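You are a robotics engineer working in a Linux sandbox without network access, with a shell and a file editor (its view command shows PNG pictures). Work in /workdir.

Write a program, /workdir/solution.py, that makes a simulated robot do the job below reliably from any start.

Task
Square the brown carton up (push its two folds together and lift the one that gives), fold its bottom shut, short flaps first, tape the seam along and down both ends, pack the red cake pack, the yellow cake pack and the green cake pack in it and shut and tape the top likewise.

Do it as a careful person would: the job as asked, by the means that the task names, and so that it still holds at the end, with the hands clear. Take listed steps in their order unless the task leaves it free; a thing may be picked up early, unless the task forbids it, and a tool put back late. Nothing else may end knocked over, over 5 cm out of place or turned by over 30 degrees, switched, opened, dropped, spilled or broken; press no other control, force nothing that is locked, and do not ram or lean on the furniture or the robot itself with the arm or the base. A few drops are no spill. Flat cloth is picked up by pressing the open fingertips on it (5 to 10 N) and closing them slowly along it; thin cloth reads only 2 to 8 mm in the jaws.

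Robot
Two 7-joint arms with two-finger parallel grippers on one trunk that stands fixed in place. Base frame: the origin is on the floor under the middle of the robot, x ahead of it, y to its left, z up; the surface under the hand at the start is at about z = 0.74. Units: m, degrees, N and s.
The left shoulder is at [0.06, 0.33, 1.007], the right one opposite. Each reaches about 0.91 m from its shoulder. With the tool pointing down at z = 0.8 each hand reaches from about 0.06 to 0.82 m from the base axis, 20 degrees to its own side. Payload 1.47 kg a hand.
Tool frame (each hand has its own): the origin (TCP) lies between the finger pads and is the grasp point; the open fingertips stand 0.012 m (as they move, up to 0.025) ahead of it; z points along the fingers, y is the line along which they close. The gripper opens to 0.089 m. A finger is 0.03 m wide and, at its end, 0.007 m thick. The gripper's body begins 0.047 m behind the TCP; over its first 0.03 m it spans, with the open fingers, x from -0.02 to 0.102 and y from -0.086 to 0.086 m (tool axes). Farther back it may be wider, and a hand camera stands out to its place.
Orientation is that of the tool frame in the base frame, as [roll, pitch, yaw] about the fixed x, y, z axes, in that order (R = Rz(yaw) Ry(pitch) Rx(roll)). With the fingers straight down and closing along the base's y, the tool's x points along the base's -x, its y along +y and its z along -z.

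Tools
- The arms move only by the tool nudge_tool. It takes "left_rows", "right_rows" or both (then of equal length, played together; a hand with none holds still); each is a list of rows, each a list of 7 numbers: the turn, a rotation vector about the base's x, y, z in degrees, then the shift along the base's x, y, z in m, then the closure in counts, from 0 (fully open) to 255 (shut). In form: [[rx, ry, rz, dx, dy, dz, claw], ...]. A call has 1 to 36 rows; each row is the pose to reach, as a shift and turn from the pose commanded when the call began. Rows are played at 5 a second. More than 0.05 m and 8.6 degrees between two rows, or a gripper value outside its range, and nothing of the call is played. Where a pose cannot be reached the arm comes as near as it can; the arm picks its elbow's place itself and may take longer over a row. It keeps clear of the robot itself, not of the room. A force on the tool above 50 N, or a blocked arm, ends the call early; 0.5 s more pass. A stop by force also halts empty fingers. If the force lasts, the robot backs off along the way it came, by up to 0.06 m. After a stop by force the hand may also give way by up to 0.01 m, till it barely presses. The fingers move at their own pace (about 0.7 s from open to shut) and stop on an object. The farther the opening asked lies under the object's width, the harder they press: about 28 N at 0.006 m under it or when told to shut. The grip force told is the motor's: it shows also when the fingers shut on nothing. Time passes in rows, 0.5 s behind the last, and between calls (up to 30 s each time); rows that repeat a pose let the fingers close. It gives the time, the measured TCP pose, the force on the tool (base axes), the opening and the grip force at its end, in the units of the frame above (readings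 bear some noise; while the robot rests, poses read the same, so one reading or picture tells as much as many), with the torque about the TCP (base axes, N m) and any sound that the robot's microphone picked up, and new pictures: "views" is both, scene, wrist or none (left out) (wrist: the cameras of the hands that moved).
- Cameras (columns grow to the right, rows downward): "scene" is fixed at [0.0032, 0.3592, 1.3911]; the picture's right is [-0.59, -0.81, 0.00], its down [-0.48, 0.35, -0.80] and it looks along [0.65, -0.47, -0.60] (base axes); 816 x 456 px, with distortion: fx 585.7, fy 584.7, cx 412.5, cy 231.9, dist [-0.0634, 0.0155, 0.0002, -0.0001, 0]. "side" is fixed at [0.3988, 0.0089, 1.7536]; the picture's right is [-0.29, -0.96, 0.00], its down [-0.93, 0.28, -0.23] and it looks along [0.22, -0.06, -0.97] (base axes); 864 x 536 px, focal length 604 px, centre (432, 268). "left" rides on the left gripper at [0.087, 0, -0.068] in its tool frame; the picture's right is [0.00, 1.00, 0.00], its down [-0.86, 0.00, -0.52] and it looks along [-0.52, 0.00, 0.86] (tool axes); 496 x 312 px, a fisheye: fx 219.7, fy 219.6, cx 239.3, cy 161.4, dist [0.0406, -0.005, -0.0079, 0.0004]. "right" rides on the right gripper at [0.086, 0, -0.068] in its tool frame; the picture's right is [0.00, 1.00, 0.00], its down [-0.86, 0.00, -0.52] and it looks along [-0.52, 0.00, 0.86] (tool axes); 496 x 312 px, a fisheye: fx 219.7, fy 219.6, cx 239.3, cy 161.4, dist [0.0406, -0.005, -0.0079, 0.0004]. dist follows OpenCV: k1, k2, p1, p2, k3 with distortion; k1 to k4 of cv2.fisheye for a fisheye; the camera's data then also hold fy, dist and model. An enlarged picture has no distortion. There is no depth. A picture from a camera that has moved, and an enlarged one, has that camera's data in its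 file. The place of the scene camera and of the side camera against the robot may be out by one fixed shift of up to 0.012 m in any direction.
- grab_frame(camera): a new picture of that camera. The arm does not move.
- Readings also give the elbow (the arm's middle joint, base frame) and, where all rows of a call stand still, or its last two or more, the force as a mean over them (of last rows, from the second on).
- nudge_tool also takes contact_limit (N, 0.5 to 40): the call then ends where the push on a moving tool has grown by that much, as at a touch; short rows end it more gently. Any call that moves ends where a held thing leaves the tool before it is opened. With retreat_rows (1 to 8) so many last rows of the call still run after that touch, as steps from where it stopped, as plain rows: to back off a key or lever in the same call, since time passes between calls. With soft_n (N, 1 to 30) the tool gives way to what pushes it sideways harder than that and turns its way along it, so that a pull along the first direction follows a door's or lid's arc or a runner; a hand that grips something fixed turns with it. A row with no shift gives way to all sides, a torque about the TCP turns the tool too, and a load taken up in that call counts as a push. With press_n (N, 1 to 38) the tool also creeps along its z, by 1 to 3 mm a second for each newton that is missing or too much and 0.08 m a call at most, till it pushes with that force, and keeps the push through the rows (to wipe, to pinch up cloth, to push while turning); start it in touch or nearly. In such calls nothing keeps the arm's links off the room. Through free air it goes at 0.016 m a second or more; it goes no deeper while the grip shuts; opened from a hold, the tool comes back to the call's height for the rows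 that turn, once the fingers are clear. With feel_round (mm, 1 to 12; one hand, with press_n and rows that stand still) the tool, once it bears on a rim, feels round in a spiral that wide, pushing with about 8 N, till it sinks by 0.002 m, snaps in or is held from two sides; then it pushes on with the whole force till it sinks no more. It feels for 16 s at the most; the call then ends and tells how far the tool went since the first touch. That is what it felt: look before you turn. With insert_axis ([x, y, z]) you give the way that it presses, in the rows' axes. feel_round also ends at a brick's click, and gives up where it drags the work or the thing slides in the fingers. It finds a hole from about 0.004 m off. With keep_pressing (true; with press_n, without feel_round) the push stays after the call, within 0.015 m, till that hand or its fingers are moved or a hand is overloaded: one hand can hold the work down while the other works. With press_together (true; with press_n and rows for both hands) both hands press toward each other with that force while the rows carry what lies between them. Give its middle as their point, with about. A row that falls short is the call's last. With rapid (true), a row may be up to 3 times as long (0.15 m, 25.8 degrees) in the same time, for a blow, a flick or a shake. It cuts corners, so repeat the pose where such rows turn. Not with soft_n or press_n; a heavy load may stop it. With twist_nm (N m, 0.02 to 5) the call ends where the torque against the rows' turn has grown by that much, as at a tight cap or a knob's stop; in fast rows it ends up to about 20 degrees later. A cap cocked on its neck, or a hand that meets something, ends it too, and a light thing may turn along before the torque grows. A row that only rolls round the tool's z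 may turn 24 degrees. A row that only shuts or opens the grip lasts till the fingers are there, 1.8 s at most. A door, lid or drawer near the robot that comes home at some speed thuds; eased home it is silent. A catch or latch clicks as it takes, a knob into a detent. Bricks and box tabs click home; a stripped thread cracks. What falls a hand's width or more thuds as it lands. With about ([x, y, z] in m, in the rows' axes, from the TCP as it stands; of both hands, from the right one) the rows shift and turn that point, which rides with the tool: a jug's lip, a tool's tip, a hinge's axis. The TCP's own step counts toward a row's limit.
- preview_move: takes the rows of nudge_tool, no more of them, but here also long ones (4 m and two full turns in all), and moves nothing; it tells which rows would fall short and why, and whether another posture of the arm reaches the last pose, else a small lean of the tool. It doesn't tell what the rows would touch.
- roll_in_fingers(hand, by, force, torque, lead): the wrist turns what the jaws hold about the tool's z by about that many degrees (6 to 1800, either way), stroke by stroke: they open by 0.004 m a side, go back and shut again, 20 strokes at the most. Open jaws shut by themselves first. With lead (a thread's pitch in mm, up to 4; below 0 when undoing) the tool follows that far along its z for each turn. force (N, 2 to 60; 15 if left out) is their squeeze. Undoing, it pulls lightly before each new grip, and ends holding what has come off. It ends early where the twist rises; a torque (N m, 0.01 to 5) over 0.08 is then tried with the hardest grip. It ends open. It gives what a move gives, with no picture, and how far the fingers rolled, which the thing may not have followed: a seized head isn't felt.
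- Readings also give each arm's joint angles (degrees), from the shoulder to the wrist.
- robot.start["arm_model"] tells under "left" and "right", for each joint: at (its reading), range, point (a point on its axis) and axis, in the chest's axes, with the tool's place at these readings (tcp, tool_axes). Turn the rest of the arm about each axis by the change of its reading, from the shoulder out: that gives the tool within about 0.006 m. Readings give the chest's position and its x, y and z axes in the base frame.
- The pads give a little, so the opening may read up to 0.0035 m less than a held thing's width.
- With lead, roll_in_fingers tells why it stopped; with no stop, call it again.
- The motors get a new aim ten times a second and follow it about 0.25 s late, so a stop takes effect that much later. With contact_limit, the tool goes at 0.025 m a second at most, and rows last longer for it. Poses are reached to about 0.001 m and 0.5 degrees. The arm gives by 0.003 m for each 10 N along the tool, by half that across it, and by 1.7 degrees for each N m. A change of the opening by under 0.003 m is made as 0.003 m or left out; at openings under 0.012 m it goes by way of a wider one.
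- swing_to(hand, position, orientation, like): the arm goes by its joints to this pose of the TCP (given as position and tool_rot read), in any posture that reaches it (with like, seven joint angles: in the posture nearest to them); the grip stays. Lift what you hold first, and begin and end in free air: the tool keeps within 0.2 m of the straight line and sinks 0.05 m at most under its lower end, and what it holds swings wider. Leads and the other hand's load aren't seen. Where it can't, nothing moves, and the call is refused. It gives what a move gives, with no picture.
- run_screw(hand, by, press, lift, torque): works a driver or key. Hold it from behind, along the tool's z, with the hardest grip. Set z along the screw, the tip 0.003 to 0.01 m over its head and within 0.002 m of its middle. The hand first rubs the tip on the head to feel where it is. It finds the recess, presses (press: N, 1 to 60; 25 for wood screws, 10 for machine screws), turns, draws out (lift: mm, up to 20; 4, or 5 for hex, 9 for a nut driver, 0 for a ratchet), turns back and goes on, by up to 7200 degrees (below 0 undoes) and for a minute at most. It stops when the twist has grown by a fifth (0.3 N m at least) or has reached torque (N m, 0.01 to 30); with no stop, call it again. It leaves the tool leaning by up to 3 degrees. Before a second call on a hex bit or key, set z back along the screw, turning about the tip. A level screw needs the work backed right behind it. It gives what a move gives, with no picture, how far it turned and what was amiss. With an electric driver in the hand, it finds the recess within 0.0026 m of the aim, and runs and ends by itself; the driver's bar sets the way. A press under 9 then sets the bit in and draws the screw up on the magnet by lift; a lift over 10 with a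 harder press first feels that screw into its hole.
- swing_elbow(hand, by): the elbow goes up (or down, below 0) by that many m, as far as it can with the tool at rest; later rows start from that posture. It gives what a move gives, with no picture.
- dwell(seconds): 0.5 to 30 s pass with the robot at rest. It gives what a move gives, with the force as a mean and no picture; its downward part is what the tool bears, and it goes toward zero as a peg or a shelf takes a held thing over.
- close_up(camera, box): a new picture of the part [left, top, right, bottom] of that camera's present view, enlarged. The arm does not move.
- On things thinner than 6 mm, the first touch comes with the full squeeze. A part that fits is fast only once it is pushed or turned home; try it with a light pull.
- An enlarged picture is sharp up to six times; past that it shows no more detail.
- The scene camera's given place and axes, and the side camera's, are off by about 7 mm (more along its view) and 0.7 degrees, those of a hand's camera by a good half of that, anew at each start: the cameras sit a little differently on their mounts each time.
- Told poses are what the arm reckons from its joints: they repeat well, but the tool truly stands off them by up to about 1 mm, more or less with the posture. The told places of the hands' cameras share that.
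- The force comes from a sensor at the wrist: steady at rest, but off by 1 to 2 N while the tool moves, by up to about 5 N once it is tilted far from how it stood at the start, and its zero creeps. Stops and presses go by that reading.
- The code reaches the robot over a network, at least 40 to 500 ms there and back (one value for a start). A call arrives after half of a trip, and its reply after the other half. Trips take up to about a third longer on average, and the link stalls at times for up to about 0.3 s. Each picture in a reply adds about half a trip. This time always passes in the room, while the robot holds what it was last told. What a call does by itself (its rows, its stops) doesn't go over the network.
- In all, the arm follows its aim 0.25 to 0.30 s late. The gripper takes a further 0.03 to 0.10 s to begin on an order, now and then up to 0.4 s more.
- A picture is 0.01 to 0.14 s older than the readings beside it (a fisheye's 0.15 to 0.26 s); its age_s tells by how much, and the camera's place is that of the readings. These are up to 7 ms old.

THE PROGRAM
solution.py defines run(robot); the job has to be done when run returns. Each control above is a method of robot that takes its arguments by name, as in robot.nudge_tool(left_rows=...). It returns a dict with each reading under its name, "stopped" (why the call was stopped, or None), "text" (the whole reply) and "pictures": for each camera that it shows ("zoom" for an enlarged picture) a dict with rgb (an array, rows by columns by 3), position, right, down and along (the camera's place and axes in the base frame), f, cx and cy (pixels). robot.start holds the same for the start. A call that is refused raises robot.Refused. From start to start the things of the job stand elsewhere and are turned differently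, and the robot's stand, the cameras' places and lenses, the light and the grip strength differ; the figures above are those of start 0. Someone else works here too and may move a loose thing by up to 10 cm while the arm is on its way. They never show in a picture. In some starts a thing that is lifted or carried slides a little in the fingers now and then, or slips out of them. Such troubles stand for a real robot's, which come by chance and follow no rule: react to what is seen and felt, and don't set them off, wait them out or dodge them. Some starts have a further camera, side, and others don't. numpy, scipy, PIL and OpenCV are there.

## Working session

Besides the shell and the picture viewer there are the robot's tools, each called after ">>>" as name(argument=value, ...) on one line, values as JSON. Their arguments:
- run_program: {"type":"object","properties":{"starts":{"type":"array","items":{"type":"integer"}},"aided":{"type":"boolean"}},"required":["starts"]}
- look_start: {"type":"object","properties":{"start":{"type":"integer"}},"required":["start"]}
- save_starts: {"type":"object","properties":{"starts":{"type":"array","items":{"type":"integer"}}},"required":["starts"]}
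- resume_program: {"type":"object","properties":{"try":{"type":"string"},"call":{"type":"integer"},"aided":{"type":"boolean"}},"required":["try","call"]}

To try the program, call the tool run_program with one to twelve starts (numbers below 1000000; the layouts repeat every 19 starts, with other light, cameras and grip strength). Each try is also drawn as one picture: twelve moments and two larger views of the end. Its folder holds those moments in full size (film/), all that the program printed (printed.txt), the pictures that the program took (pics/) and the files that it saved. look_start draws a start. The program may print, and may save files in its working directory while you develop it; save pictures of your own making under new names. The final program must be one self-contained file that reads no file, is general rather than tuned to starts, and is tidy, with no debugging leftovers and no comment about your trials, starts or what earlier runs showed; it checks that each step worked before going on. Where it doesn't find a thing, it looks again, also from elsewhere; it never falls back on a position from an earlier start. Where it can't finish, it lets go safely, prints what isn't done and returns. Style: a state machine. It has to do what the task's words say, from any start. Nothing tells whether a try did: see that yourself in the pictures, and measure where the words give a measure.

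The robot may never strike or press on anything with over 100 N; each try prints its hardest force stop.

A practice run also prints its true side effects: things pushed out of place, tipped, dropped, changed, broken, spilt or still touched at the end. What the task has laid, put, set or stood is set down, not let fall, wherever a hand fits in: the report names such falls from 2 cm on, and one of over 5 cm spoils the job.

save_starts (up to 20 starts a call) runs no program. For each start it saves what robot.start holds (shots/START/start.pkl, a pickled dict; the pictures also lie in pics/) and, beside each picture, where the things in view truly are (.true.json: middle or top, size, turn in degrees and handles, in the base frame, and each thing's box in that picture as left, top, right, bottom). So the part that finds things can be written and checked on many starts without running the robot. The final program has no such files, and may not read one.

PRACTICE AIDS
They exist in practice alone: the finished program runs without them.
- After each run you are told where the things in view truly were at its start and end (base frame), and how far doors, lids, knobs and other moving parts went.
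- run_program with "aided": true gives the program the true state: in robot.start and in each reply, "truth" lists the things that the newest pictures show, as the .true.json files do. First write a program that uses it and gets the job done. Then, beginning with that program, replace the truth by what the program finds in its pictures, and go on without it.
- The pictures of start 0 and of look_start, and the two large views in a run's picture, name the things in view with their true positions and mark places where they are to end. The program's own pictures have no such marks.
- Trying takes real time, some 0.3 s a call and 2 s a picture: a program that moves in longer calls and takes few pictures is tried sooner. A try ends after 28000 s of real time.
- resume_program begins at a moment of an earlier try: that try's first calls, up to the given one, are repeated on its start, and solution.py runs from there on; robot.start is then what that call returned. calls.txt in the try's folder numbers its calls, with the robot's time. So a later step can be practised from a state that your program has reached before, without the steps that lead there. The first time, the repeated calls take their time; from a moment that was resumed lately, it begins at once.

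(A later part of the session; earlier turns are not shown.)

```bash
cd /workdir; sed -n 420,1053p dev/f_job.py
```

```text
        if held.hangs:
            nose = held.pose()[0][:, 0] @ (axes @ [[1, 0], [0, 0], [0, -1]])
            hands.move(0.05, touch=15, **{hand: [pose._replace(R=hands.aim[hand].R) for pose in self.way_down(held, bearing(nose))]})
            require(hands.aim[hand].p[2] < TABLE + 0.09, 'the tape gun does not lie down')
        else:
            hands.move(0.06, **{hand: level()[1:2]})
            require(hands.shift(hand, -0.027 * Z, 0.02, touch=3), f'the table is not felt under the {held.thing.name}')
        self.unload(axes, origin)
        hands.grip(hand, claw_for(held.width + (0.05 if held.hangs else 0.025)))
        hands.shift(hand, 0.1 * Z)

    # ------------------------------------------------------------------------------------------ making room

    def reach(self, hand, points):
        return np.linalg.norm((points - self.hands.arms[hand].shoulder)[..., :2], axis=-1)

    def work_spot(self, pack_weight=10):
        """Where the carton is to stand: near to both shoulders, turned so that the gun can run along its seam."""
        places = np.array(list(itertools.product(np.arange(0.4, 0.72, 0.01), np.arange(-0.32, 0, 0.01), (-65, -72))))
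        base, around = (footprints(places, length, width) for length, width in (((-0.11, 0.11), (-0.085, 0.085)),
                                                                               ((-0.15, 0.15), (-0.13, 0.13))))
        cost = (np.hypot(places[:, 0] - 0.5, 0.8 * (places[:, 1] + 0.13)) + 0.001 * np.abs(places[:, 2] + 72)
                + 20 * shortfall(inside(base, self.table).min(1), -0.005)
                + 5 * shortfall(distance(around, self.others(self.carton, *self.packs)).min(1), 0.05)
                + pack_weight * shortfall(distance(around, [p.bulk()[0] for p in self.packs if p.colour not in self.packed]).min(1), 0.015))
        return places[cost.argmin()]

    def astray(self):
        """Whether the standing carton is off its spot. The more trouble there has been, the less is allowed."""
        x, y, yaw = (self.carton.numbers[:3] - self.work_spot()) * min(self.hands.effort, 2)
        return np.hypot(x, y) > 0.036 or abs(yaw) > 10

    def drag(self, hand, thing, point, goal, force, claw):
        """Set the fingertips on a point of a thing and slide it to a new x, y and yaw."""
        hands, origin = self.hands, thing.pose()[1] * [1, 1, 0]

        def make(facing, tilt):
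            R, poses = frame(lean(heading(facing), tilt), heading(facing)), []
            for f, z in ((0, 0.07), (0, 0.006), (0.33, 0), (0.67, 0), (1, 0), (1, 0.07)):
                spin = turn(Z, f * (goal[2] - thing.numbers[2]))
                at = origin + f * ([*goal[:2], 0] - origin) + spin @ (point - origin)
                poses.append(tips_on(at + z * Z, Z, spin @ R, claw))
            return poses

        way = hands.plan(hand, itertools.product(range(0, 360, 30), (0, -15, 15, -30, 30, -45, 45)), make, self.room(thing))
        self.approach(**{hand: way})
        self.confirm(thing, hand)
        hands.move(0.08, **{hand: way.poses[1:2]})
        down = (hands.press(hand, -Z, force, hands.force(hand)) - 0.006) * -Z
        hands.move(0.07, **{hand: [shifted(pose, down) for pose in way.poses[2:5]]})
        hands.move(0.1, **{hand: way.poses[5:]})
        thing.numbers = np.array([*goal, *thing.numbers[3:]])

    def slide_pack(self, pack, amiss):
        """Slide a pack to the nearest free place at which nothing is amiss with the points of its footprint."""
        shifts = np.array(list(itertools.product(np.arange(-0.26, 0.2, 0.01), np.arange(-0.15, 0.26, 0.01), [0])))
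        half, others = pack.size[:2] / 2, self.others(pack)
        bodies = [footprints(pack.numbers + f * shifts, (-half[0], half[0]), (-half[1], half[1])) for f in (0.2, 0.4, 0.6, 0.8, 1)]
        gaps = np.array([distance(body, others).min(1) for body in bodies])
        cost = (np.linalg.norm(shifts, axis=1) + 6 * amiss(bodies[-1]) + 5 * shortfall(gaps.min(0), 0.008)
                + 3 * shortfall(gaps[-1], 0.03) + 20 * shortfall(inside(bodies[-1], self.table).min(1), 0.02))
        top = pack.middle() + Z * pack.size[2] / 2
        hand = 'left' if self.reach('left', top) < self.reach('right', top) + 0.12 else 'right'
        self.count['slides'] += 1
        self.drag(hand, pack, top, pack.numbers + shifts[cost.argmin()], 3.5, 200)
        self.look(pack, [hand])

    def make_room(self):
        """Clear the packs off the spot where the carton is to stand."""
        x, y, yaw = self.work_spot(pack_weight=1)
        zone = [box([x, y, TABLE], turn(Z, yaw), [0.30, 0.26, 0.1])]
        in_way = [pack for pack in self.packs if distance(corners(pack.bulk()), zone).min() < 0.005]
        if not in_way or self.count['slides'] >= 3:
            return 'bring_carton'
        self.slide_pack(in_way[0], lambda body: shortfall(distance(body, zone).min(1), 0.03))
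        return 'make_room'

    def bring_carton(self):
        """Slide the flat carton to where both hands can get at its folds."""
        carton, spot = self.carton, self.work_spot()
        now = carton.numbers[:3]
        places = np.array([now, *itertools.product(np.arange(0.38, 0.68, 0.015), np.arange(-0.26, 0.05, 0.015), range(-110, -64, 5))])
        sheet, folds = footprints(places, (-0.105, 0.265), (-0.127, 0.127)), footprints(places, (-0.15, 0.32), (-0.04, 0.04))
        halfway = footprints((places + now) / 2, (-0.105, 0.265), (-0.127, 0.127))
        others = self.others(carton)
        cost = (0.3 * np.linalg.norm(places[:, :2] - spot[:2], axis=1) + 0.001 * np.abs(places[:, 2] + 85)
                + 5 * shortfall(inside(folds, self.table).min(1), 0.01) + 3 * shortfall(inside(sheet, self.table).min(1), -0.03)
                + 3 * shortfall(0.58 - self.reach('left', folds[:, 14]), 0) + 3 * shortfall(0.58 - self.reach('right', folds[:, 20]), 0)
                + 3 * shortfall(distance(sheet, others).min(1), 0.015) + 3 * shortfall(distance(folds, others).min(1), 0.015)
                + 2 * shortfall(distance(halfway, others).min(1), 0.004))
        if cost[0] < cost.min() + 0.04 or self.count['drags'] >= 3:
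            return 'square'
        self.count['drags'] += 1
        self.drag('right', carton, carton.middle() * [1, 1, 0] + (TABLE + 0.012) * Z, places[cost.argmin()], 6, 0)
        self.look(carton)
        return 'bring_carton'

    # ------------------------------------------------------------------------------------------ squaring up

    def lying_point(self, x, z):
        """A point over the middle line of the lying carton's lower wall."""
        return np.array([*self.carton.numbers[:2], TABLE + z]) + x * self.carton.level_axes()[0]

    def sheared(self, angle):
        return Carton(False, False, *self.carton.numbers[:3], angle).boxes()

    def top_wall_pose(self, R, angle, height, x=-0.03):
        """The pose with the fingertips this high over the upper wall, when the side walls stand at that angle."""
        return tips_on(self.lying_point(x + WIDTH * cos(angle), 2 * BOARD + WIDTH * sin(angle) + height), Z, R, 140)

    def shear(self, R, begin, end, seconds, x=-0.03):
        """With the left fingertips on the upper wall, draw it over till the side walls stand at an angle, and back."""
        hands = self.hands
        along = self.carton.level_axes()[0]
        height = hands.aim['left'].p[2] - self.top_wall_pose(R, begin, 0).p[2]

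        def arc(first, last):
            return [shifted(self.top_wall_pose(R, a, 0, x), height * (along * cos(a) + Z * sin(a)))
                    for a in np.linspace(first, last, 10)]

        hands.move(0.08, left=arc(begin, end))
        hands.wait(seconds)
        hands.move(0.08, left=arc(end, 95 if end > 90 else 85))
        hands.shift('left', 0.05 * Z, 0.05)

    def square(self):
        """Push the two folds together and lift the one that gives, then draw the walls over so that they stay up."""
        hands, (along, _) = self.hands, self.carton.level_axes()
        flat = self.carton.numbers[3] < 10
        begin = 0 if flat else self.carton.numbers[3]
        angles = np.linspace(max(begin, 15), 90, 16)

        def at_fold(hand, angle, inward=None, height=0.0):
            inward = np.interp(angle, [10, 20, 30, 45, 60], [1, 0.8, 0.55, 0.25, 0.15]) if inward is None else inward
            if hand == 'left':
                R = frame(lean(-along, np.interp(angle, [55, 90], [7, 22])), -along)
                return edge_at(self.lying_point(-LENGTH / 2 + 0.013 * inward, np.interp(angle, [55, 90], [0.002, 0.024]) + height), R, -1, 140)
            R = frame(lean(along, np.interp(angle, [10, 45, 90], [12, 20, 25])), -along)
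            return edge_at(self.lying_point(LENGTH / 2 + WIDTH * cos(angle) - 0.01 * inward, 0.002 + WIDTH * sin(angle) + height), R, 1, 140)

        on_top = frame(lean(-along, 33), -along)
        over = [shifted(at_fold('left', 90), -0.03 * along + 0.02 * Z), shifted(self.top_wall_pose(on_top, 93, 0.03), -0.13 * along),
                self.top_wall_pose(on_top, 93, 0.03), self.top_wall_pose(on_top, 93, 0.005)]
        ways = {}
        for hand, then in (('left', over + [self.top_wall_pose(on_top, 135, 0)]), ('right', [])):
            poses = [at_fold(hand, begin, -0.7, 0.09), at_fold(hand, begin, -0.7, 0.01), *(at_fold(hand, a) for a in angles[::5]), *then]
            ways[hand] = hands.plan(hand, [()], lambda: poses, self.room(self.carton), seeds=80)
        self.approach(**ways)
        self.confirm(self.carton, *HANDS)
        hands.move(0.1, **{h: ways[h].poses[1:2] for h in HANDS})
        zero = hands.force('right')
        if flat:
            for hand in HANDS:
                require(hands.shift(hand, -0.02 * Z, 0.01, touch=3), 'the table is not felt beside the fold')
            left, right = (shifted(hands.aim[h], z * Z) for h, z in zip(HANDS, (0.0003, 0.003)))
            hands.move(0.02, left=[shifted(left, s * along) for s in (0, 0.009, 0.015, 0.024)],
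                       right=[shifted(right, z * Z - s * along) for s, z in ((0, 0), (0.007, 0), (0.011, 0), (0.018, 0.02))])
            require(hands.push('right', -along, zero) > 2, 'the folds are not felt between the hands')
        else:
            hands.move(0.03, left=[at_fold('left', begin, -0.7)], right=[at_fold('right', begin, -0.7, -0.004)])
        hands.move(0.08, **{h: [at_fold(h, a) for a in angles[:5]] for h in HANDS})
        require(1 < hands.push('right', -along, zero) < 18, 'the fold does not give')
        hands.move(0.08, **{h: [at_fold(h, a) for a in angles[5:]] for h in HANDS})
        hands.move(0.12, left=over)
        hands.press('left', -Z, 4, hands.force('left'))
        hands.move(0.1, right=[shifted(hands.aim['right'], s * along + z * Z) for s, z in ((0.005, 0.005), (0.01, 0.01), (0.11, 0.09))])
        self.shear(on_top, 93, 133, 4)
        self.carton = Carton(False, False, *self.carton.numbers[:3], 82, give=(20, 2))
        return 'true_up'

    def true_up(self):
        """Draw the walls over, one way or the other, till they rest at right angles."""
        hands, carton = self.hands, self.carton
        self.look(carton)
        angle, (along, _) = carton.numbers[3], carton.level_axes()
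        if abs(angle - 90) < 2.5 + 0.7 * self.count['shears']:
            return 'turn_over'
        self.count['shears'] += 1
        end, x = (135, -0.03) if angle < 90 else (62, 0.03)

        def make(facing, tilt):
            out = turn(Z, facing) @ -along
            R = frame(lean(out, tilt), out)
            return [self.top_wall_pose(R, a, z, x) for a, z in ((angle, 0.05), (angle, 0.005), (90, 0), (end, 0))]

        way = hands.plan('left', itertools.product((0, -25, 25, 50), (20, 33, 45)), make, self.room(carton),
                         [self.sheared(a) for a in (angle, angle, 90, end)])
        self.approach(left=way)
        self.confirm(carton, 'left')
        hands.move(0.08, left=way.poses[1:2])
        hands.press('left', -Z, 4, hands.force('left'))
        self.shear(way.poses[0].R, angle, end, min(3 * self.count['shears'] ** 2, 30) if end > 90 else 1, x)
        carton.numbers[3] = 90
        return 'true_up'

    # ------------------------------------------------------------------------------------------ turning over

    def carry(self, after, tip):
        """Take the carton between both hands by its end walls, tip its top away by that angle, and set it down."""
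        hands, carton = self.hands, self.carton
        along, boxes, begin, end = carton.level_axes()[0], carton.boxes(), carton.middle(), after.middle()
        high, lift = (TABLE + 0.175, 0.02) if tip else (begin[2] + 0.006, 0.004)

        def stage(f, z):
            spin = turn(Z, f * (after.numbers[2] - carton.numbers[2])) @ turn(along, -tip * f)
            return np.array([*(begin + f * (end - begin))[:2], z]), spin

        stages = [(stage(0, begin[2]), gap) for gap in (0.045, 0.012, -0.005)]
        stages += [(stage(f, np.interp(f, [0, 0.3, 0.7, 1], [begin[2] + lift, high, high, end[2] + lift + 0.005])), -0.005)
                   for f in (0, 0.1, 0.2, 0.3, 0.5, 0.7, 0.8, 0.9, 1)]
        stages += [(stage(1, end[2] + z), gap) for z, gap in ((0.008, -0.005), (-0.001, -0.005), (-0.001, 0.012), (0.01, 0.045))]
        near = [placed(boxes, spin, at - spin @ begin) for (at, spin), _ in stages]
        ways = {}
        for hand, out in zip(HANDS, (-along, along)):
            def make(raised, begun, side):
                up = turn(along, begun) @ Z
                R = frame(-out * cos(raised) - up * sin(raised), side * up)
                grip = edge_at(out * (LENGTH / 2 + BOARD) + 0.008 * up, R, side, 85)
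                return [Pose(at + spin @ (grip.p + gap * out), spin @ R, 85) for (at, spin), gap in stages]

            options = itertools.product((25, 35, 45, 55, 63), (15, 30, 45, 60, 70, 80) if tip else (-20, 0, 20), (-1, 1))
            ways[hand] = hands.plan(hand, options, make, self.room(carton), near)
        self.approach(**ways)
        self.confirm(carton, *HANDS)

        def both(speed, part):
            hands.move(speed, **{h: ways[h].poses[part] for h in HANDS})

        def squeeze(along):
            return hands.push('left', along, zeros['left']) + hands.push('right', -along, zeros['right'])

        both(0.1, slice(1, 2))
        zeros = {h: hands.force(h) for h in HANDS}
        both(0.03, slice(2, 3))
        require(squeeze(along) > 5, 'the carton is not felt between the hands')
        self.carton, self.former = after, [carton]
        both(0.09, slice(3, -3))
        require(squeeze(after.level_axes()[0]) > 5, 'the carton has left the hands')
        self.former = []
        both(0.02, slice(-3, -2))
        both(0.03, slice(-2, -1))
        both(0.1, slice(-1, None))

    def turn_over(self):
        """A quarter turn: first to stand bottom up, then to lie on its side again, and at last to stand upright."""
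        carton, (x, y, yaw) = self.carton, self.work_spot()
        if carton.standing:
            self.carry(Carton(False, False, x, y, yaw - 15, carton.numbers[3], (90,) * 4, give=(2, 2)), 90)
< truncated lines 249-376 >
...    R = frame(lean(seam.ahead, tilt), side * seam.ahead)
            return [tips_on(seam.point(s, z), Z, R, claw) for z, claw in ((0.1, 0), (0.05, 20), (0.02, 95), (0, 95))]

        ways = hands.plans('right', [(112,), (100,), (88,)], lambda rake: Seam(carton, held, rake).route(), room, seeds=80)
        for way in sorted(ways, key=lambda way: -way.score - 0.03 * way.option[0])[:4]:
            seam = Seam(carton, held, *way.option)
            with contextlib.suppress(Trouble):
                second = hands.plan('left', itertools.product((-0.03, 0, 0.03, 0.06, 0.08), (-25, -40, -55, -70, -90),
                                                              (25, 38, 50, 60), (0, 180)),
                                    pin, room, [shut] * 3, [np.vstack(way.balls[6:])] * 3)
                first = hands.plan('left', itertools.product((0.06, 0.075), (25, 35, 45), (-1, 1)), straddle, room,
                                   [carton.folded(90, a, a) for a in (50, 50, 75, 90)], [np.vstack(way.balls[:7])] * 4,
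                                   second.postures[0])
                return seam, way, first, second
        raise Trouble('the arms have no clear way along the seam')

    def take_gun(self):
        """Take the gun in a posture from which it can be carried low to the carton."""
        hands, held = self.hands, self.firm_grip()
        self.look(self.carton)
        require(self.carton.numbers[6:].min() > 25, 'a long flap stands up again')
        self.look(self.gun, ['right'], (60, 90, 120, 150))
        ways = self.gun_grasps()
        with hands.laden('right', held.balls()):
            way = hands.handiest('right', ways, self.taping_ways(held)[1].postures[0], self.room(self.gun), -1)
        self.pick_up(held, way, 255)
        return 'tape'

    def lay(self, seam, stations, inward, zero):
        """Roll the tape on from the first of these stations to the last, and once more if it is not heard to unroll."""
        hands, widest = self.hands, seam.gun.squeezed + 0.0006
        for again in (True, False):
            hands.heard = ''
            hands.press('right', inward, seam.FORCE, zero, seam.give(stations[0], inward), widest)
            for last, station in zip(stations, stations[1:]):
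                give = seam.give(station, inward)
                depth = (hands.aim['right'].p - seam.pose(last).p) @ inward + seam.FORCE * (give - seam.give(last, inward))
                hands.move(0.035, right=[shifted(seam.pose(station), depth * inward)])
                hands.press('right', inward, seam.FORCE, zero, give, widest)
            if 'rip' in hands.heard or not again:
                return
            hands.move(0.05, right=[shifted(seam.pose(station), -0.004 * inward) for station in stations[::-1]])
            self.feel()

    def tape(self):
        """One strip: up the right wall, along the seam and down the left wall, while the left hand holds the flaps."""
        hands, carton = self.hands, self.carton
        self.feel()
        seam, way, first, second = self.taping_ways(self.held)
        ahead = seam.ahead
        self.approach(left=first, right=way)
        self.confirm(carton, 'left')
        self.feel()
        zero = hands.force('left')
        hands.move(0.06, left=first.poses[1:])
        hands.press('left', -Z, 20, zero)

        hands.move(0.08, right=[*seam.route()[:2], seam.pose(seam.up[0], -0.004)])
        self.lay(seam, seam.up, ahead, hands.force('right'))
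        hands.move(0.04, right=[seam.pose(seam.up[1], -0.002), seam.pose(seam.up[1], 0, 0.017), seam.pose(seam.over[0], -0.007, 0.004),
                                seam.pose(seam.over[0], 0, 0.004)])
        zero = hands.force('right')
        self.lay(seam, seam.over[:3], -Z, zero)
        hands.shift('left', 0.05 * Z + 0.02 * ahead, 0.06)
        hands.travel('left', second, [*self.room(carton), *carton.folded(90, 90, 90)])
        hands.move(0.06, left=second.poses[1:2])
        hands.press('left', -Z, 20, hands.force('left'))
        self.lay(seam, seam.over[2:], -Z, zero)
        hands.move(0.04, right=[seam.pose(seam.over[-1], 0.012, 0.002), seam.pose(seam.down[0], 0.003, 0.016), seam.pose(seam.down[0], 0.004)])
        self.count['strips', carton.other_end_shut] += 1
        self.lay(seam, seam.down, -ahead, hands.force('right'))
        hands.heard = ''
        hands.move(0.05, right=[seam.pose(seam.down[1], 0.005), *seam.route()[-2:]])
        for extra in (0.13, 0.16):
            if 'snap' not in hands.heard:
                hands.move(0.05, right=[seam.pose(seam.down[1], 0.025, extra)])
        hands.move(0.08, left=second.poses[:1])
        self.expect((90,) * 4, (1, 1, 8, 8))
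        return 'return_gun'

    def return_gun(self):
        self.park('left')
        self.put_back()
        return 'check_tape'

    def check_tape(self):
        """The flaps have to lie flat, with tape all along the seam and down both end walls; else another strip follows."""
        carton, along = self.carton, self.carton.level_axes()[0]
        self.watch(tilts=(20, 30), left=(carton.middle(), bearing(-along) + np.array([-15, 0, 15])),
                   right=(carton.middle(), -bearing(along) + np.array([0, 20, 40])))
        views = self.views(*HANDS)
        sighting = self.sight(views, carton)
        require(sighting.found() and sighting.is_shut(), 'the carton is not seen shut')
        carton.become(sighting)
        (along, across), top = carton.level_axes(), carton.middle() + (LONG_HINGE + BOARD / 2) * Z
        seam = top + np.linspace(-0.096, 0.096, 12)[:, None] * along
        taped = [*np.any([view.shows_tape(seam, across) for view in views], axis=0)]
        for view, out in zip(views, (-along, along)):
            taped += [*view.shows_tape(top + (LENGTH / 2 + BOARD) * out - np.array([[0.016], [0.028], [0.04]]) * Z, across)]
        print('taped', np.array(taped, int))
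        if not all(taped) and self.count['strips', carton.other_end_shut] < 3:
            return 'straighten' if self.astray() else 'take_gun'
        if not all(taped):
            print('Not done: the tape is not seen to stick all along its way')
        self.ends_taped = 1 + carton.other_end_shut
        return 'done' if carton.other_end_shut else 'turn_over'

    # ------------------------------------------------------------------------------------------ packing

    def spread_flaps(self):
        """Bend both long flaps outward, so that the hand and its camera fit in between them."""
        hands, carton = self.hands, self.carton
        self.look(carton)
        if self.astray():
            return 'straighten'
        if carton.numbers[6:].max() < -15 or self.count['spreads'] >= 3:
            return 'check_packs'
        self.count['spreads'] += 1
        along, across = carton.level_axes()

        def plans(hand, flap, out, side):
            begin = carton.numbers[4 + flap]
            angles = np.linspace(begin + 12, -45 - 8 * self.count['spreads'], 7)

            def make(early, late, sideways, facing):
                poses = [flap_pose(carton, flap, a, frame(lean(out, np.interp(a, [-55, 10], [late, early]), side, sideways),
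                                                          turn(Z, facing) @ out), 255, -1, 0.012 * side @ along, 0.05) for a in angles]
                return [shifted(poses[0], 0.07 * Z), *poses]

            return hands.plans(hand, itertools.product((-8, 0), (0, 15), (15, 25, 35), (0, -45, 45, -90, 90)), make,
                               self.room(carton), [carton.folded(0, min(a, begin), min(a, begin)) for a in (begin, *angles)])

        ways = hands.pair(plans('left', NEAR, -across, -along), plans('right', FAR, across, along))
        self.approach(**ways)
        self.confirm(carton, *HANDS)
        hands.move(0.06, **{h: ways[h].poses[1:] for h in HANDS})
        hands.wait(2)
        hands.move(0.06, **{h: [shifted(hands.aim[h], 0.08 * Z)] for h in HANDS})
        self.expect((*carton.numbers[4:6], -24, -24), (4, 4, 12, 12))
        return 'spread_flaps'

    def contents(self):
        return [pack for pack in self.packs if pack.colour in self.packed]

    def note_pack(self, pack):
        """Note whether a pack lies in the carton, and where."""
        along, across = (axis @ (pack.middle() - self.carton.middle()) for axis in self.carton.level_axes())
        self.packed.pop(pack.colour, None)
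        if abs(along) < LENGTH / 2 and abs(across) < WIDTH / 2:
            self.packed[pack.colour] = along
        pack.floor = 2 * BOARD * (pack.colour in self.packed)

    def in_the_way(self):
        """The packs in the carton that leave too little room in its middle, each with the end (-1, 1) that it belongs at."""
        packs = sorted(self.contents(), key=lambda pack: self.packed[pack.colour])
        ends = (-1, 1) if len(packs) == 2 else [np.sign(s) for s in self.packed.values()]
        return [(pack, end) for pack, end in zip(packs, ends) if end * self.packed[pack.colour] - pack.size[1] / 2 < 0.0435]

    def check_packs(self):
        """See how the packs lie in the carton."""
        carton = self.carton
        views = self.look(carton, tilts=(0, 8))
        for pack in self.contents():
            place = carton.middle() + self.packed[pack.colour] * carton.level_axes()[0]
            pack.numbers = np.array([*place[:2], carton.numbers[2] + 90])
        for pack in self.contents():
            sighting = self.sight(views, pack)
            if sighting.found():
                pack.become(sighting)
            elif not pack.looks_right(views):
                self.look(pack, any_shape=True)
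            self.note_pack(pack)
        if len(self.packed) == len(self.packs):
            return 'fold_short'
        return 'push_pack' if self.in_the_way() and self.count['pushes', len(self.packed)] < 3 else 'pack'

    def push_pack(self):
        """One hand pushes a pack to its end of the carton with shut fingers, while the other backs that wall."""
        hands, carton, (pack, end) = self.hands, self.carton, self.in_the_way()[0]
        self.count['pushes', len(self.packed)] += 1
        (along, across), here, room = carton.level_axes(), self.packed[pack.colour], self.room(carton)
        out, (pusher, backer) = end * along, HANDS[::int(end)]
        askew = abs(wrap(pack.numbers[2] - carton.numbers[2] + 90, 180))
        behind = min([pack.size[1] / 2 + 0.021 + 0.0003 * askew,
                      *(abs(s - here) / 2 for s in self.packed.values() if s != here)])
        stroke = LENGTH / 2 - pack.size[1] - 0.002 + behind - end * here

        def push(side, pitch):
            R = frame(lean(-side * across, pitch), side * across)
            tips = pack.middle() + 0.004 * Z - behind * out - R[:, 2] * fingertip(255)
            return [Pose(tips + s * out + z * Z, R, 255) for s, z in ((0, 0.19), (0, 0.035), (0, 0), (stroke, 0))]

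        def back(raised, side, aside):
            R = frame(-out * cos(raised) - Z * sin(raised), side * Z)
            wall = carton.middle() + (LENGTH / 2 + BOARD) * out + aside * across
            return [edge_at(wall + gap * out + z * Z, R, side, 85) for gap, z in ((0.045, 0.03), (0.002, 0))]

        ways = {pusher: hands.plans(pusher, itertools.product((-1, 1), (5, 11, 17, 24)), push, room, [carton.boxes()] * 4),
                backer: hands.plans(backer, itertools.product((25, 35, 45, 55), (-1, 1), (0, -0.02, 0.02)), back, room,
                                    [carton.boxes()] * 2)}
        ways = hands.pair(ways['left'], ways['right'])
        self.approach(**ways)
        self.confirm(carton, *HANDS)
        hands.move(0.08, **{h: ways[h].poses[1:2] for h in HANDS})
        above, _, beside, pushed = ways[pusher].poses
        require(not hands.move(0.03, touch=5, **{pusher: [beside]}), f'the fingers do not go down beside the {pack.name}')
        hands.move(0.03, touch=5, **{pusher: [pushed]})
        hands.move(0.08, **{pusher: [shifted(hands.aim[pusher], z * Z - 0.025 * out) for z in (0, 0.19)],
                            backer: ways[backer].poses[:1]})
        self.packed[pack.colour] = end * (LENGTH - pack.size[1]) / 2
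        return 'check_packs'

    def pack(self):
        """Put the next pack into the carton, crosswise and near to its middle."""
        hands, carton = self.hands, self.carton
        pack = next(pack for pack in self.packs if pack.colour not in self.packed)
        self.look(pack, ['left'], (60, 90, 120, 150))
        places = list(self.packed.values())
        s = np.mean(places) if len(places) == 2 else -0.018 if sum(places) > 0 else 0.018
        floor = carton.middle() + s * carton.level_axes()[0] - (SHORT_HINGE - BOARD / 2) * Z
        wide, opened, closed = (claw_for(pack.size[1] + gap) for gap in (0.024, 0.01, -0.004))

        def grasp(pitch, offset):
            return Held(pack, 'left', [offset, 0, pack.size[2] - 0.003], pitch)

        def way_in(held, side, claw):
            return [held.hand_for(turn(Z, carton.numbers[2] + side * 90), floor, claw, z) for z in (0.2, 0.13, 0.07, 0.012, 0)]

        place = hands.plan('left', itertools.product((-1, 1), (12, 18, 24), (0, -0.012, 0.012)),
                           lambda side, *how: way_in(grasp(*how), side, opened),
                           self.room(carton, pack), [carton.boxes()] * 5)
        side, held = place.option[0], grasp(*place.option[1:])
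        picks = hands.plans('left', [(0,), (180,)], lambda spin: [
            held.hand_for(turn(Z, pack.numbers[2] + spin), pack.pose()[1], wide, z) for z in (0.09, 0.04, 0, 0.02, 0.05)],
            self.room(pack), seeds=60)
        span, self.count['grasps', pack.colour] = pack.size[1] / 2 + 0.026, self.count['grasps', pack.colour] + 1
        gap = distance(footprints([pack.numbers], (-0.035, 0.035), (-span, span)), self.others(pack)).min()
        if not picks or gap < 0.004 * self.count['grasps', pack.colour]:
            self.slide_pack(pack, lambda body: shortfall(0.58 - self.reach('left', body.mean(1)), 0)
                            + shortfall(distance(body, self.others(pack)).min(1), 0.06))
            return 'pack'
        pack.numbers[2] += picks[0].option[0]
        self.pick_up(held, picks[0], closed)
        self.approach(left=place._replace(poses=way_in(held, side, closed)))
        self.confirm(carton, *HANDS)
        self.feel()
        above, *_, down = way_in(held, side, closed)
        hands.move(0.06, left=[above])
        touched = hands.move(0.03, touch=3.5, left=[shifted(down, -0.012 * Z)])
        require(touched and hands.aim['left'].p[2] < down.p[2] + 0.012, f'the {pack.name} does not come to rest on the floor')
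        self.unload(turn(Z, carton.numbers[2] + 90), floor)
        self.packed[pack.colour], pack.floor = s, 2 * BOARD
        hands.grip('left', opened)
        hands.move(0.08, left=[above._replace(claw=opened)])
        return 'check_packs'


def run(robot):
    Job(robot).run()
```

```bash
cd /workdir; sed -n 660,800p dev/f_job.py
```

```text
        both(0.03, slice(-2, -1))
        both(0.1, slice(-1, None))

    def turn_over(self):
        """A quarter turn: first to stand bottom up, then to lie on its side again, and at last to stand upright."""
        carton, (x, y, yaw) = self.carton, self.work_spot()
        if carton.standing:
            self.carry(Carton(False, False, x, y, yaw - 15, carton.numbers[3], (90,) * 4, give=(2, 2)), 90)
            self.look(self.carton)
            return 'turn_over'
        self.carry(Carton(True, carton.is_shut(), x, y, yaw, 180 - carton.numbers[3]), 90)
        return 'spread_flaps' if carton.is_shut() else 'fold_short'

    # ------------------------------------------------------------------------------------------ flaps

    def expect(self, flaps, give):
        """Note the angles at which the flaps should be now, and by how much they may be off."""
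        self.carton = Carton(True, self.carton.other_end_shut, *self.carton.numbers[:4], flaps, (2, give))

    def fold_short(self):
        """Push both short flaps in at once, well past level, so that they stay low."""
        hands, carton = self.hands, self.carton
        self.look(carton)
        along, across = carton.level_axes()
        headroom = carton.hinge(LEFT)[0][2] - max([TABLE, *(corners(p.boxes())[:, 2].max() for p in self.contents())])
        first = min(carton.numbers[4:6].min(), 0) - 18
        deepest = 90 + np.degrees(np.arcsin(min((headroom - 0.008) / FLAP, sin(34))))
        angles = (first, 0, 30, 60, 90, deepest)

        def path(hand, angles, early, late, nearer, facing):
            flap, out = (LEFT, -along) if hand == 'left' else (RIGHT, along)
            return [flap_pose(carton, flap, a, frame(lean(out, np.interp(a, [60, 130], [early, late]), -across, nearer),
                                                     turn(Z, facing) @ out), 225) for a in angles]

        ways = hands.pair(*(hands.plans(hand, itertools.product((20, 35), (10, 20, 30), (0, 15, 30), (0, -40, 40, -80, 80)),
                                        lambda *option: path(hand, angles, *option), self.room(carton),
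                                        [carton.folded(a + 8) for a in angles]) for hand in HANDS))
        paths = {h: path(h, np.linspace(first, deepest, 15), *ways[h].option) for h in HANDS}
        self.approach(**ways)
        self.confirm(carton, *HANDS)
        zeros = {h: hands.force(h) for h in HANDS}
        hands.move(0.08, **paths)
        hands.wait(6)
        felt = [np.linalg.norm(hands.force(h) - zeros[h]) for h in HANDS]
        hands.move(0.1, **{h: [*paths[h][-2:5:-1], shifted(paths[h][6], 0.07 * Z)] for h in HANDS})
        self.expect((65, 65, *carton.numbers[6:]), (8, 8, 4, 4))
        require(min(felt) > 1.2, 'a short flap was not felt')
        return 'fold_long'

    def fold_long(self):
        """The right hand holds the short flaps down while the left folds the near flap; then it folds the far one."""
        hands, carton = self.hands, self.carton
        self.look(carton)
        (along, across), room = carton.level_axes(), self.room(carton)
        hinges = (carton.hinge(LEFT)[0] + carton.hinge(RIGHT)[0]) / 2

        def crosswise(z, toward):
            return frame(z, np.cross(along, z) * np.sign(np.cross(along, z) @ toward))

        def hold(right, far, side, offset):
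            R = crosswise(lean(along, right, across, far), side * across)
            p = hinges + offset * across + Z * (0.004 - 0.05 * sin(right)) - R[:, 2] * fingertip(0)
            return [Pose(p - back * R[:, 2], R, 0) for back in (0.11, 0.05, -0.008)]

        swung = [carton.folded(115, a)[8 + NEAR] for a in (30, 60, 90)]
        holders = hands.plans('right', itertools.product((0, 8), (-8, 0, 8, 16), (-1, 1), (0.025, 0.035, 0.045)), hold, room,
                              [carton.folded(115)] * 2 + [[*carton.folded(115), *swung]])
        begin = carton.numbers[4 + NEAR]
        by_edge = not carton.other_end_shut
        angles = np.linspace(begin if by_edge else begin - 15, 90, 11)

        def fold_near(nearer, left, aside):
            R, (hinge, inward) = crosswise(lean(-across, nearer, -along, left), -across), carton.hinge(NEAR)
            poses = [flap_pose(carton, NEAR, a, R, 255, aside=aside) for a in angles]
            if by_edge:
                for k, a in enumerate(angles):
                    edge = hinge + aside * along + (Z * cos(a) + inward * sin(a)) * (FLAP - np.interp(a, [25, 45], [0.004, 0.002]))
                    poses[k] = shifted(poses[k], np.interp(a, [40, 65], [1, 0]) * (edge - R[:, 2] * fingertip(255) - poses[k].p))
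            return [shifted(poses[0], 0.03 * Z if by_edge else -0.03 * across), *poses]

        folders = hands.plans('left', itertools.product((20, 30, 40), (0, 10, 20, 30, 40), (0, -0.02)), fold_near, room,
                              [carton.folded(100, max(a, begin) + 3) for a in (begin, *angles)])
        folder, holder = hands.pair(folders, holders).values()
        far_angles = np.linspace(carton.numbers[4 + FAR] - 15, 90, 9)

        def fold_far(farther, right, facing):
            R = frame(lean(across, farther, along, right), turn(Z, facing) @ across)
            poses = [flap_pose(carton, FAR, a, R, 225, aside=folder.option[2]) for a in far_angles]
            return [shifted(poses[0], np.interp(far_angles[0], [-45, -15], [0.027, 0.008]) * across), *poses]

        closer = hands.plan('right', itertools.product((-10, 0, 10, 20), (0, 15, 30, 45), (0, -45, -90, -135, 45)), fold_far, room,
                            [carton.folded(90, 90, max(a, far_angles[0] + 15) + 5) for a in (-90, *far_angles)],
                            [folder.balls[-1]] * 10)
        self.approach(left=folder, right=holder)
        self.confirm(carton, *HANDS)
        zeros = {h: hands.force(h) for h in HANDS}
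        hands.move(0.08, right=holder.poses[1:])
        require(hands.push('right', -Z, zeros['right']) > 1.2, 'the short flaps are not felt under the right hand')
        hands.move(0.05, left=folder.poses[1:])
        hands.move(0.1, right=holder.poses[1::-1])
        hands.press('left', -Z, 9, zeros['left'])
        hands.travel('right', closer, [*room, *carton.folded(90, 90)])
        zeros['right'] = hands.force('right')
        hands.move(0.06, right=closer.poses[1:])
        hands.press('right', -Z, 7, zeros['right'])
        hands.wait(10)
        hands.move(0.1, **{h: [shifted(hands.aim[h], z * Z + c * s * across) for z, c in ((0.04, 0.015), (0.08, 0.05), (0.12, 0.06))]
                           for h, s in zip(HANDS, (-1, 1))})
        self.expect((87, 87, 50, 50), (2, 2, 15, 15))
        return 'take_gun'

    # ------------------------------------------------------------------------------------------ taping

    def firm_grip(self):
        """The grip that has the gun's handle in the jaws and the palm behind it."""
        return Held(self.gun, 'right', [-0.075, -0.0175, 0.03], 48)

    def gun_grasps(self):
        held, gun = self.firm_grip(), self.gun
        return self.hands.plans('right', [()], lambda: [held.hand_for(*gun.pose(), 60, z) for z in (0.1, 0.055, 0, 0.02, 0.045)],
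                                self.room(gun), seeds=80)

    def taping_ways(self, held):
        """The seam, the gun's way along it, and the left hand's ways to hold the flaps: first astride, then beside it.

        The more the gun is raked at the first wall, the better it presses."""
        hands, carton = self.hands, self.carton
        across, room, shut = carton.level_axes()[1], self.room(carton, self.gun), carton.folded(90, 90, 90)

        def pin(s, toward, tilt, facing):
            out = turn(Z, toward) @ seam.ahead
            R = frame(lean(out, tilt), turn(Z, facing) @ out)
            return [tips_on(seam.point(s, z) + (0.05 + z / 3) * across, Z, R, 225) for z in (0.04, 0.004, 0)]

        def straddle(s, tilt, side):
            R = frame(lean(seam.ahead, tilt), side * seam.ahead)
            return [tips_on(seam.point(s, z), Z, R, claw) for z, claw in ((0.1, 0), (0.05, 20), (0.02, 95), (0, 95))]

        ways = hands.plans('right', [(112,), (100,), (88,)], lambda rake: Seam(carton, held, rake).route(), room, seeds=80)
        for way in sorted(ways, key=lambda way: -way.score - 0.03 * way.option[0])[:4]:
            seam = Seam(carton, held, *way.option)
```

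```bash
cd /workdir; cat dev/dry.py; cat dev/d11.py; sed -n 60,132p dev/f_dbg.py
```

```text
exec(open('/workdir/dev/drylib.py').read())
for i in [int(a) for a in sys.argv[1:] if a[0]!='-'] or range(19):
    t0=time.time();r,j=setup(i)
    state='make_room';spot=None
    try:
        while state not in (UNTIL,'done'):
            if V: print('  ',state,'t=%.0f'%r.t,j.carton.numbers[:4])
            if state=='square': flat=j.carton.numbers[:3].copy()
            if state=='fold_short': spot=j.carton.numbers[:3].copy()
            was=state;state=getattr(j,state)()
            if r.err>.002: notes.append(f'{was} err{r.err:.3f}')
            r.err=0
    except Trouble as e: notes.append(f'STOP in {state}: {e}')
    print(i,'slides',j.count['slides'],'drags',j.count['drags'],'flat',flat,'spot',spot,'t=%.0f swung=%.0f cpu=%.0f'%(r.t,r.swung,time.time()-t0),'; '.join(notes),flush=True)
exec(open('/workdir/dev/drylib.py').read())
r,j,state=snap('056_start37',424,'pack');H=j.hands;pack=j.packs[0];j.leaflet.numbers[0]=1.5
for p in j.packs: p.numbers[:2]=2,2
hand=sys.argv[1]
for x in (.5,.54,.58,.6):
  for y in (-.08,-.11,-.14,-.17):
    out=[]
    for yaw in (-62,-72):
      for s in (-.018,.018):
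        c=j.carton;c.numbers[:3]=x,y,yaw
        floor = c.middle() + s * c.level_axes()[0] - (SHORT_HINGE - BOARD / 2) * Z
        W=_plans(H,hand,itertools.product((-1, 1), (12, 18, 24), (0, -0.012, 0.012)),lambda side,pitch,offset:[Held(pack,hand,[offset, 0, pack.size[2] - 0.003], pitch).hand_for(turn(Z, yaw + side * 90), floor, 66, z) for z in (0.2, 0.13, 0.07, 0.012, 0)],j.room(c,pack),[c.boxes()]*5)
        out.append('c%.1f r%4.1f'%(W[0].margins[0],W[0].margins[2]) if W else '    -     ')
    print(x,y,'%.3f'%j.reach(hand,c.middle()),' | '.join(out),flush=True)
            return r
        return call
    pic = {}
class Halt(Exception): pass
def tell(t): return f'{getattr(t, "colour", type(t).__name__)}{t.numbers.round(4) if len(t.numbers) < 4 else t.numbers[:2].round(4)}{"" if len(t.numbers) < 4 else t.numbers[2:].round(3 if isinstance(t, Gun) else 1)} q{t.quality:.2f}/{t.seen}'
def snapshot(job):
    return plain({k: v for k, v in job.__dict__.items() if k != 'hands' and not callable(v)}), plain({k: getattr(job.hands, k) for k in ('aim', 'load')})
def run(robot):
    snap = pickle.loads(zlib.decompress(base64.b64decode(SNAP))) if 'SNAP' in globals() else None
    spy = Spy(robot, snap['n'] if snap else 0)
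    if snap: spy.start.update(snap['model'])
    model = {k: spy.start[k] for k in ('arm_model', 'chest axes', 'chest position')}
    job = Job(spy); stops = dict(globals().get('STOP', {}))
    if snap:
        job.__dict__.update(unplain(snap['job'][0])); job.hands.__dict__.update(unplain(snap['job'][1]))
        job.hands.table = job.table
        same = {t.name: t for t in (job.carton, job.gun, *job.packs)}
        if job.held: job.held.thing = same[job.held.thing.name]
        if job.slipped: job.slipped = same[job.slipped.name]
    def put(**k): pickle.dump(k, _dump); _dump.flush()
    def state(name):
        f = getattr(job, name)
        def g():
            print(f'== {name} call {spy.n} t={spy.t:.0f} cpu={time.process_time():.0f}')
            put(kind='state', state=name, n=spy.n, model=model, job=snapshot(job), joints={h: job.hands.joints(h) for h in HANDS})
            if name in stops:
                stops[name] -= 1
                if stops[name] < 0: raise Halt
            return f()
        setattr(job, name, g)
    for name in STATES: state(name)
    views, sight, plan, pair, feel = job.views, job.sight, job.hands.plan, job.hands.pair, job.feel
    def v(*h):
        spy.truth = {}; V = views(*h)
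        put(kind='views', n={x: spy.pic[x] for x in h}, balls=np.vstack([job.hands.balls(x) for x in HANDS]), job=snapshot(job), truth=spy.truth, pictures={x: {k: a for k, a in w.picture.items() if k != 'rgb'} for x, w in zip(h, V)})
        if spy.truth: print('   true', [spy.pic[x] for x in h], true_carton(spy.truth), *(f"{n.split()[0]}{t['centre']}{t['yaw']:.0f}" + (f"/{t['tilt']}" if t.get('tilt') else '') for n, t in spy.truth.items() if 'pack' in n or 'gun' in n))
        return V
    def u(V, thing, *a, **k):
        r = sight(V, thing, *a, **k)
        if thing is job.carton or r.found() or sys._getframe(1).f_code.co_name != 'notice': print('   fit', tell(r))
        return r
    def fl():
        feel(); print('   feel', job.held.numbers.round(4), f'q{job.held.quality:.2f}/{job.held.seen}')
    job.feel = fl
    fetch = job.fetch_gun
    def fg():
        print('   fallen', tell(job.gun)); return fetch()
    job.fetch_gun = fg
    if 'EXTRA' in globals(): EXTRA(job, spy)
    def show(h, w):
        if len(w.poses) > 1: print('    plan', h, w.option, w.margins.round(1), w.postures[0].round(0))
    def p(h, *a, **k):
        w = plan(h, *a, **k); show(h, w); return w
    def pr(*a):
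        c = pair(*a)
        for h in c: show(h, c[h])
        return c
    swing = job.hands.swing
    def sw(h, q, *a, **k):
        H = job.hands; q0 = H.joints(h); t0 = spy.t; B = H.arms[h].balls(np.linspace(q0, q, 30), H.aim[h].claw, H.load[h])
        gaps = (distance(B[..., :3], job.room()) - B[..., 3]).min(), ball_gap(B, H.balls(OTHER[h])).min()
        try: swing(h, q, *a, **k)
        finally:
            off = np.abs(H.joints(h) - q).max()
            if off > 3 or min(gaps) < .015 or 'SWINGS' in globals(): print(f'      [{spy.n}] swing {h} {q0.round(0)} -> {q.round(0)} {spy.t - t0:.1f}s gaps {gaps[0]:.3f} {gaps[1]:.3f}', f'GOT {H.joints(h).round(0)}' * int(off > 3))
    job.hands.swing = sw
    job.views, job.sight, job.hands.plan, job.hands.pair = v, u, p, pr
    try: job.run(*([snap['state']] if snap else []))
    except Halt: pass
    except Exception: print(traceback.format_exc()[-1500:])
    print(f'== end call {spy.n} t={spy.t:.0f} cpu={time.process_time():.0f}', *map(tell, [*job.loose(), job.leaflet]), *(c.numbers for c in job.cameras.values()), dict(job.count))
    put(kind='state', state='end', n=spy.n, model=model, job=snapshot(job))
STATES = 'survey make_room bring_carton square true_up turn_over fold_short fold_long take_gun tape return_gun check_tape spread_flaps check_packs push_pack pack recover take_stock straighten find_gun topple_gun fetch_gun find_pack'.split()
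```

```bash
cd /workdir; for d in $(ls -d */056_start* 056_start* runs/056_start* tries/056_start* 2>/dev/null); do echo $d $(grep -c 'reach' $d/log.txt); grep 'reach' $d/log.txt | cut -c1-330 | head -4; done; cat lf.sh
```

```text
runs/056_start19 0
runs/056_start19 0
runs/056_start20 0
runs/056_start20 0
runs/056_start21 0
runs/056_start21 0
runs/056_start22 0
runs/056_start22 0
runs/056_start23 0
runs/056_start23 0
runs/056_start29 0
runs/056_start29 0
runs/056_start33 979
      [249] nudge t=413 L[ 0.519 -0.064  1.052] F[0.1 0.1 0.4] w0.0888 g0 R[ 0.654 -0.32   1.175] F[-0.1  0.1 -4.3] w0.0219 g28 right hand out of reach, approached as far as the arm can=row 9 (row 9: joint 1, 6 at its end (1 is at the shoulder); short by 0.006 m and 0.0 degrees)
      [250] nudge t=414 L[ 0.519 -0.064  1.053] F[-0.1  0.1  0.4] w0.0888 g0 R[ 0.653 -0.319  1.177] F[ 0.3  0.5 -3.9] w0.0219 g28 right hand out of reach, approached as far as the arm can=row 1 (row 1: joint 1, 6 at its end (1 is at the shoulder); short by 0.007 m and 0.0 degrees)
      [251] nudge t=415 L[ 0.519 -0.064  1.053] F[-0.1  0.1  0.3] w0.0888 g0 R[ 0.652 -0.32   1.179] F[ 0.2  0.2 -4.1] w0.0219 g28 right hand out of reach, approached as far as the arm can=row 1 (row 1: joint 1, 6 at its end (1 is at the shoulder); short by 0.006 m and 0.0 degrees)
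      [252] nudge t=416 L[ 0.519 -0.064  1.053] F[0.  0.3 0.4] w0.0888 g0 R[ 0.652 -0.319  1.181] F[ 0.2  0.5 -4.5] w0.0219 g28 right hand out of reach, approached as far as the arm can=row 1 (row 1: joint 1, 6 at its end (1 is at the shoulder); short by 0.005 m and 0.0 degrees)
runs/056_start33 979
      [249] nudge t=413 L[ 0.519 -0.064  1.052] F[0.1 0.1 0.4] w0.0888 g0 R[ 0.654 -0.32   1.175] F[-0.1  0.1 -4.3] w0.0219 g28 right hand out of reach, approached as far as the arm can=row 9 (row 9: joint 1, 6 at its end (1 is at the shoulder); short by 0.006 m and 0.0 degrees)
      [250] nudge t=414 L[ 0.519 -0.064  1.053] F[-0.1  0.1  0.4] w0.0888 g0 R[ 0.653 -0.319  1.177] F[ 0.3  0.5 -3.9] w0.0219 g28 right hand out of reach, approached as far as the arm can=row 1 (row 1: joint 1, 6 at its end (1 is at the shoulder); short by 0.007 m and 0.0 degrees)
      [251] nudge t=415 L[ 0.519 -0.064  1.053] F[-0.1  0.1  0.3] w0.0888 g0 R[ 0.652 -0.32   1.179] F[ 0.2  0.2 -4.1] w0.0219 g28 right hand out of reach, approached as far as the arm can=row 1 (row 1: joint 1, 6 at its end (1 is at the shoulder); short by 0.006 m and 0.0 degrees)
      [252] nudge t=416 L[ 0.519 -0.064  1.053] F[0.  0.3 0.4] w0.0888 g0 R[ 0.652 -0.319  1.181] F[ 0.2  0.5 -4.5] w0.0219 g28 right hand out of reach, approached as far as the arm can=row 1 (row 1: joint 1, 6 at its end (1 is at the shoulder); short by 0.005 m and 0.0 degrees)
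runs/056_start34 0
runs/056_start34 0
runs/056_start36 0
runs/056_start36 0
runs/056_start37 0
runs/056_start37 0
#!/bin/bash
# lf.sh RUN FROM_REGEX TO_REGEX : compact log
awk "/$2/,/$3/" /workdir/runs/$1*/log.txt | sed 's/ nudge//; s/the commanded pose.*//; s/ O\[[^]]*\]//; s/ up \[[^]]*\] tilt 0.0//; s/hand out of reach, approached as far as the arm can//' | cut -c1-${W:-190}
```

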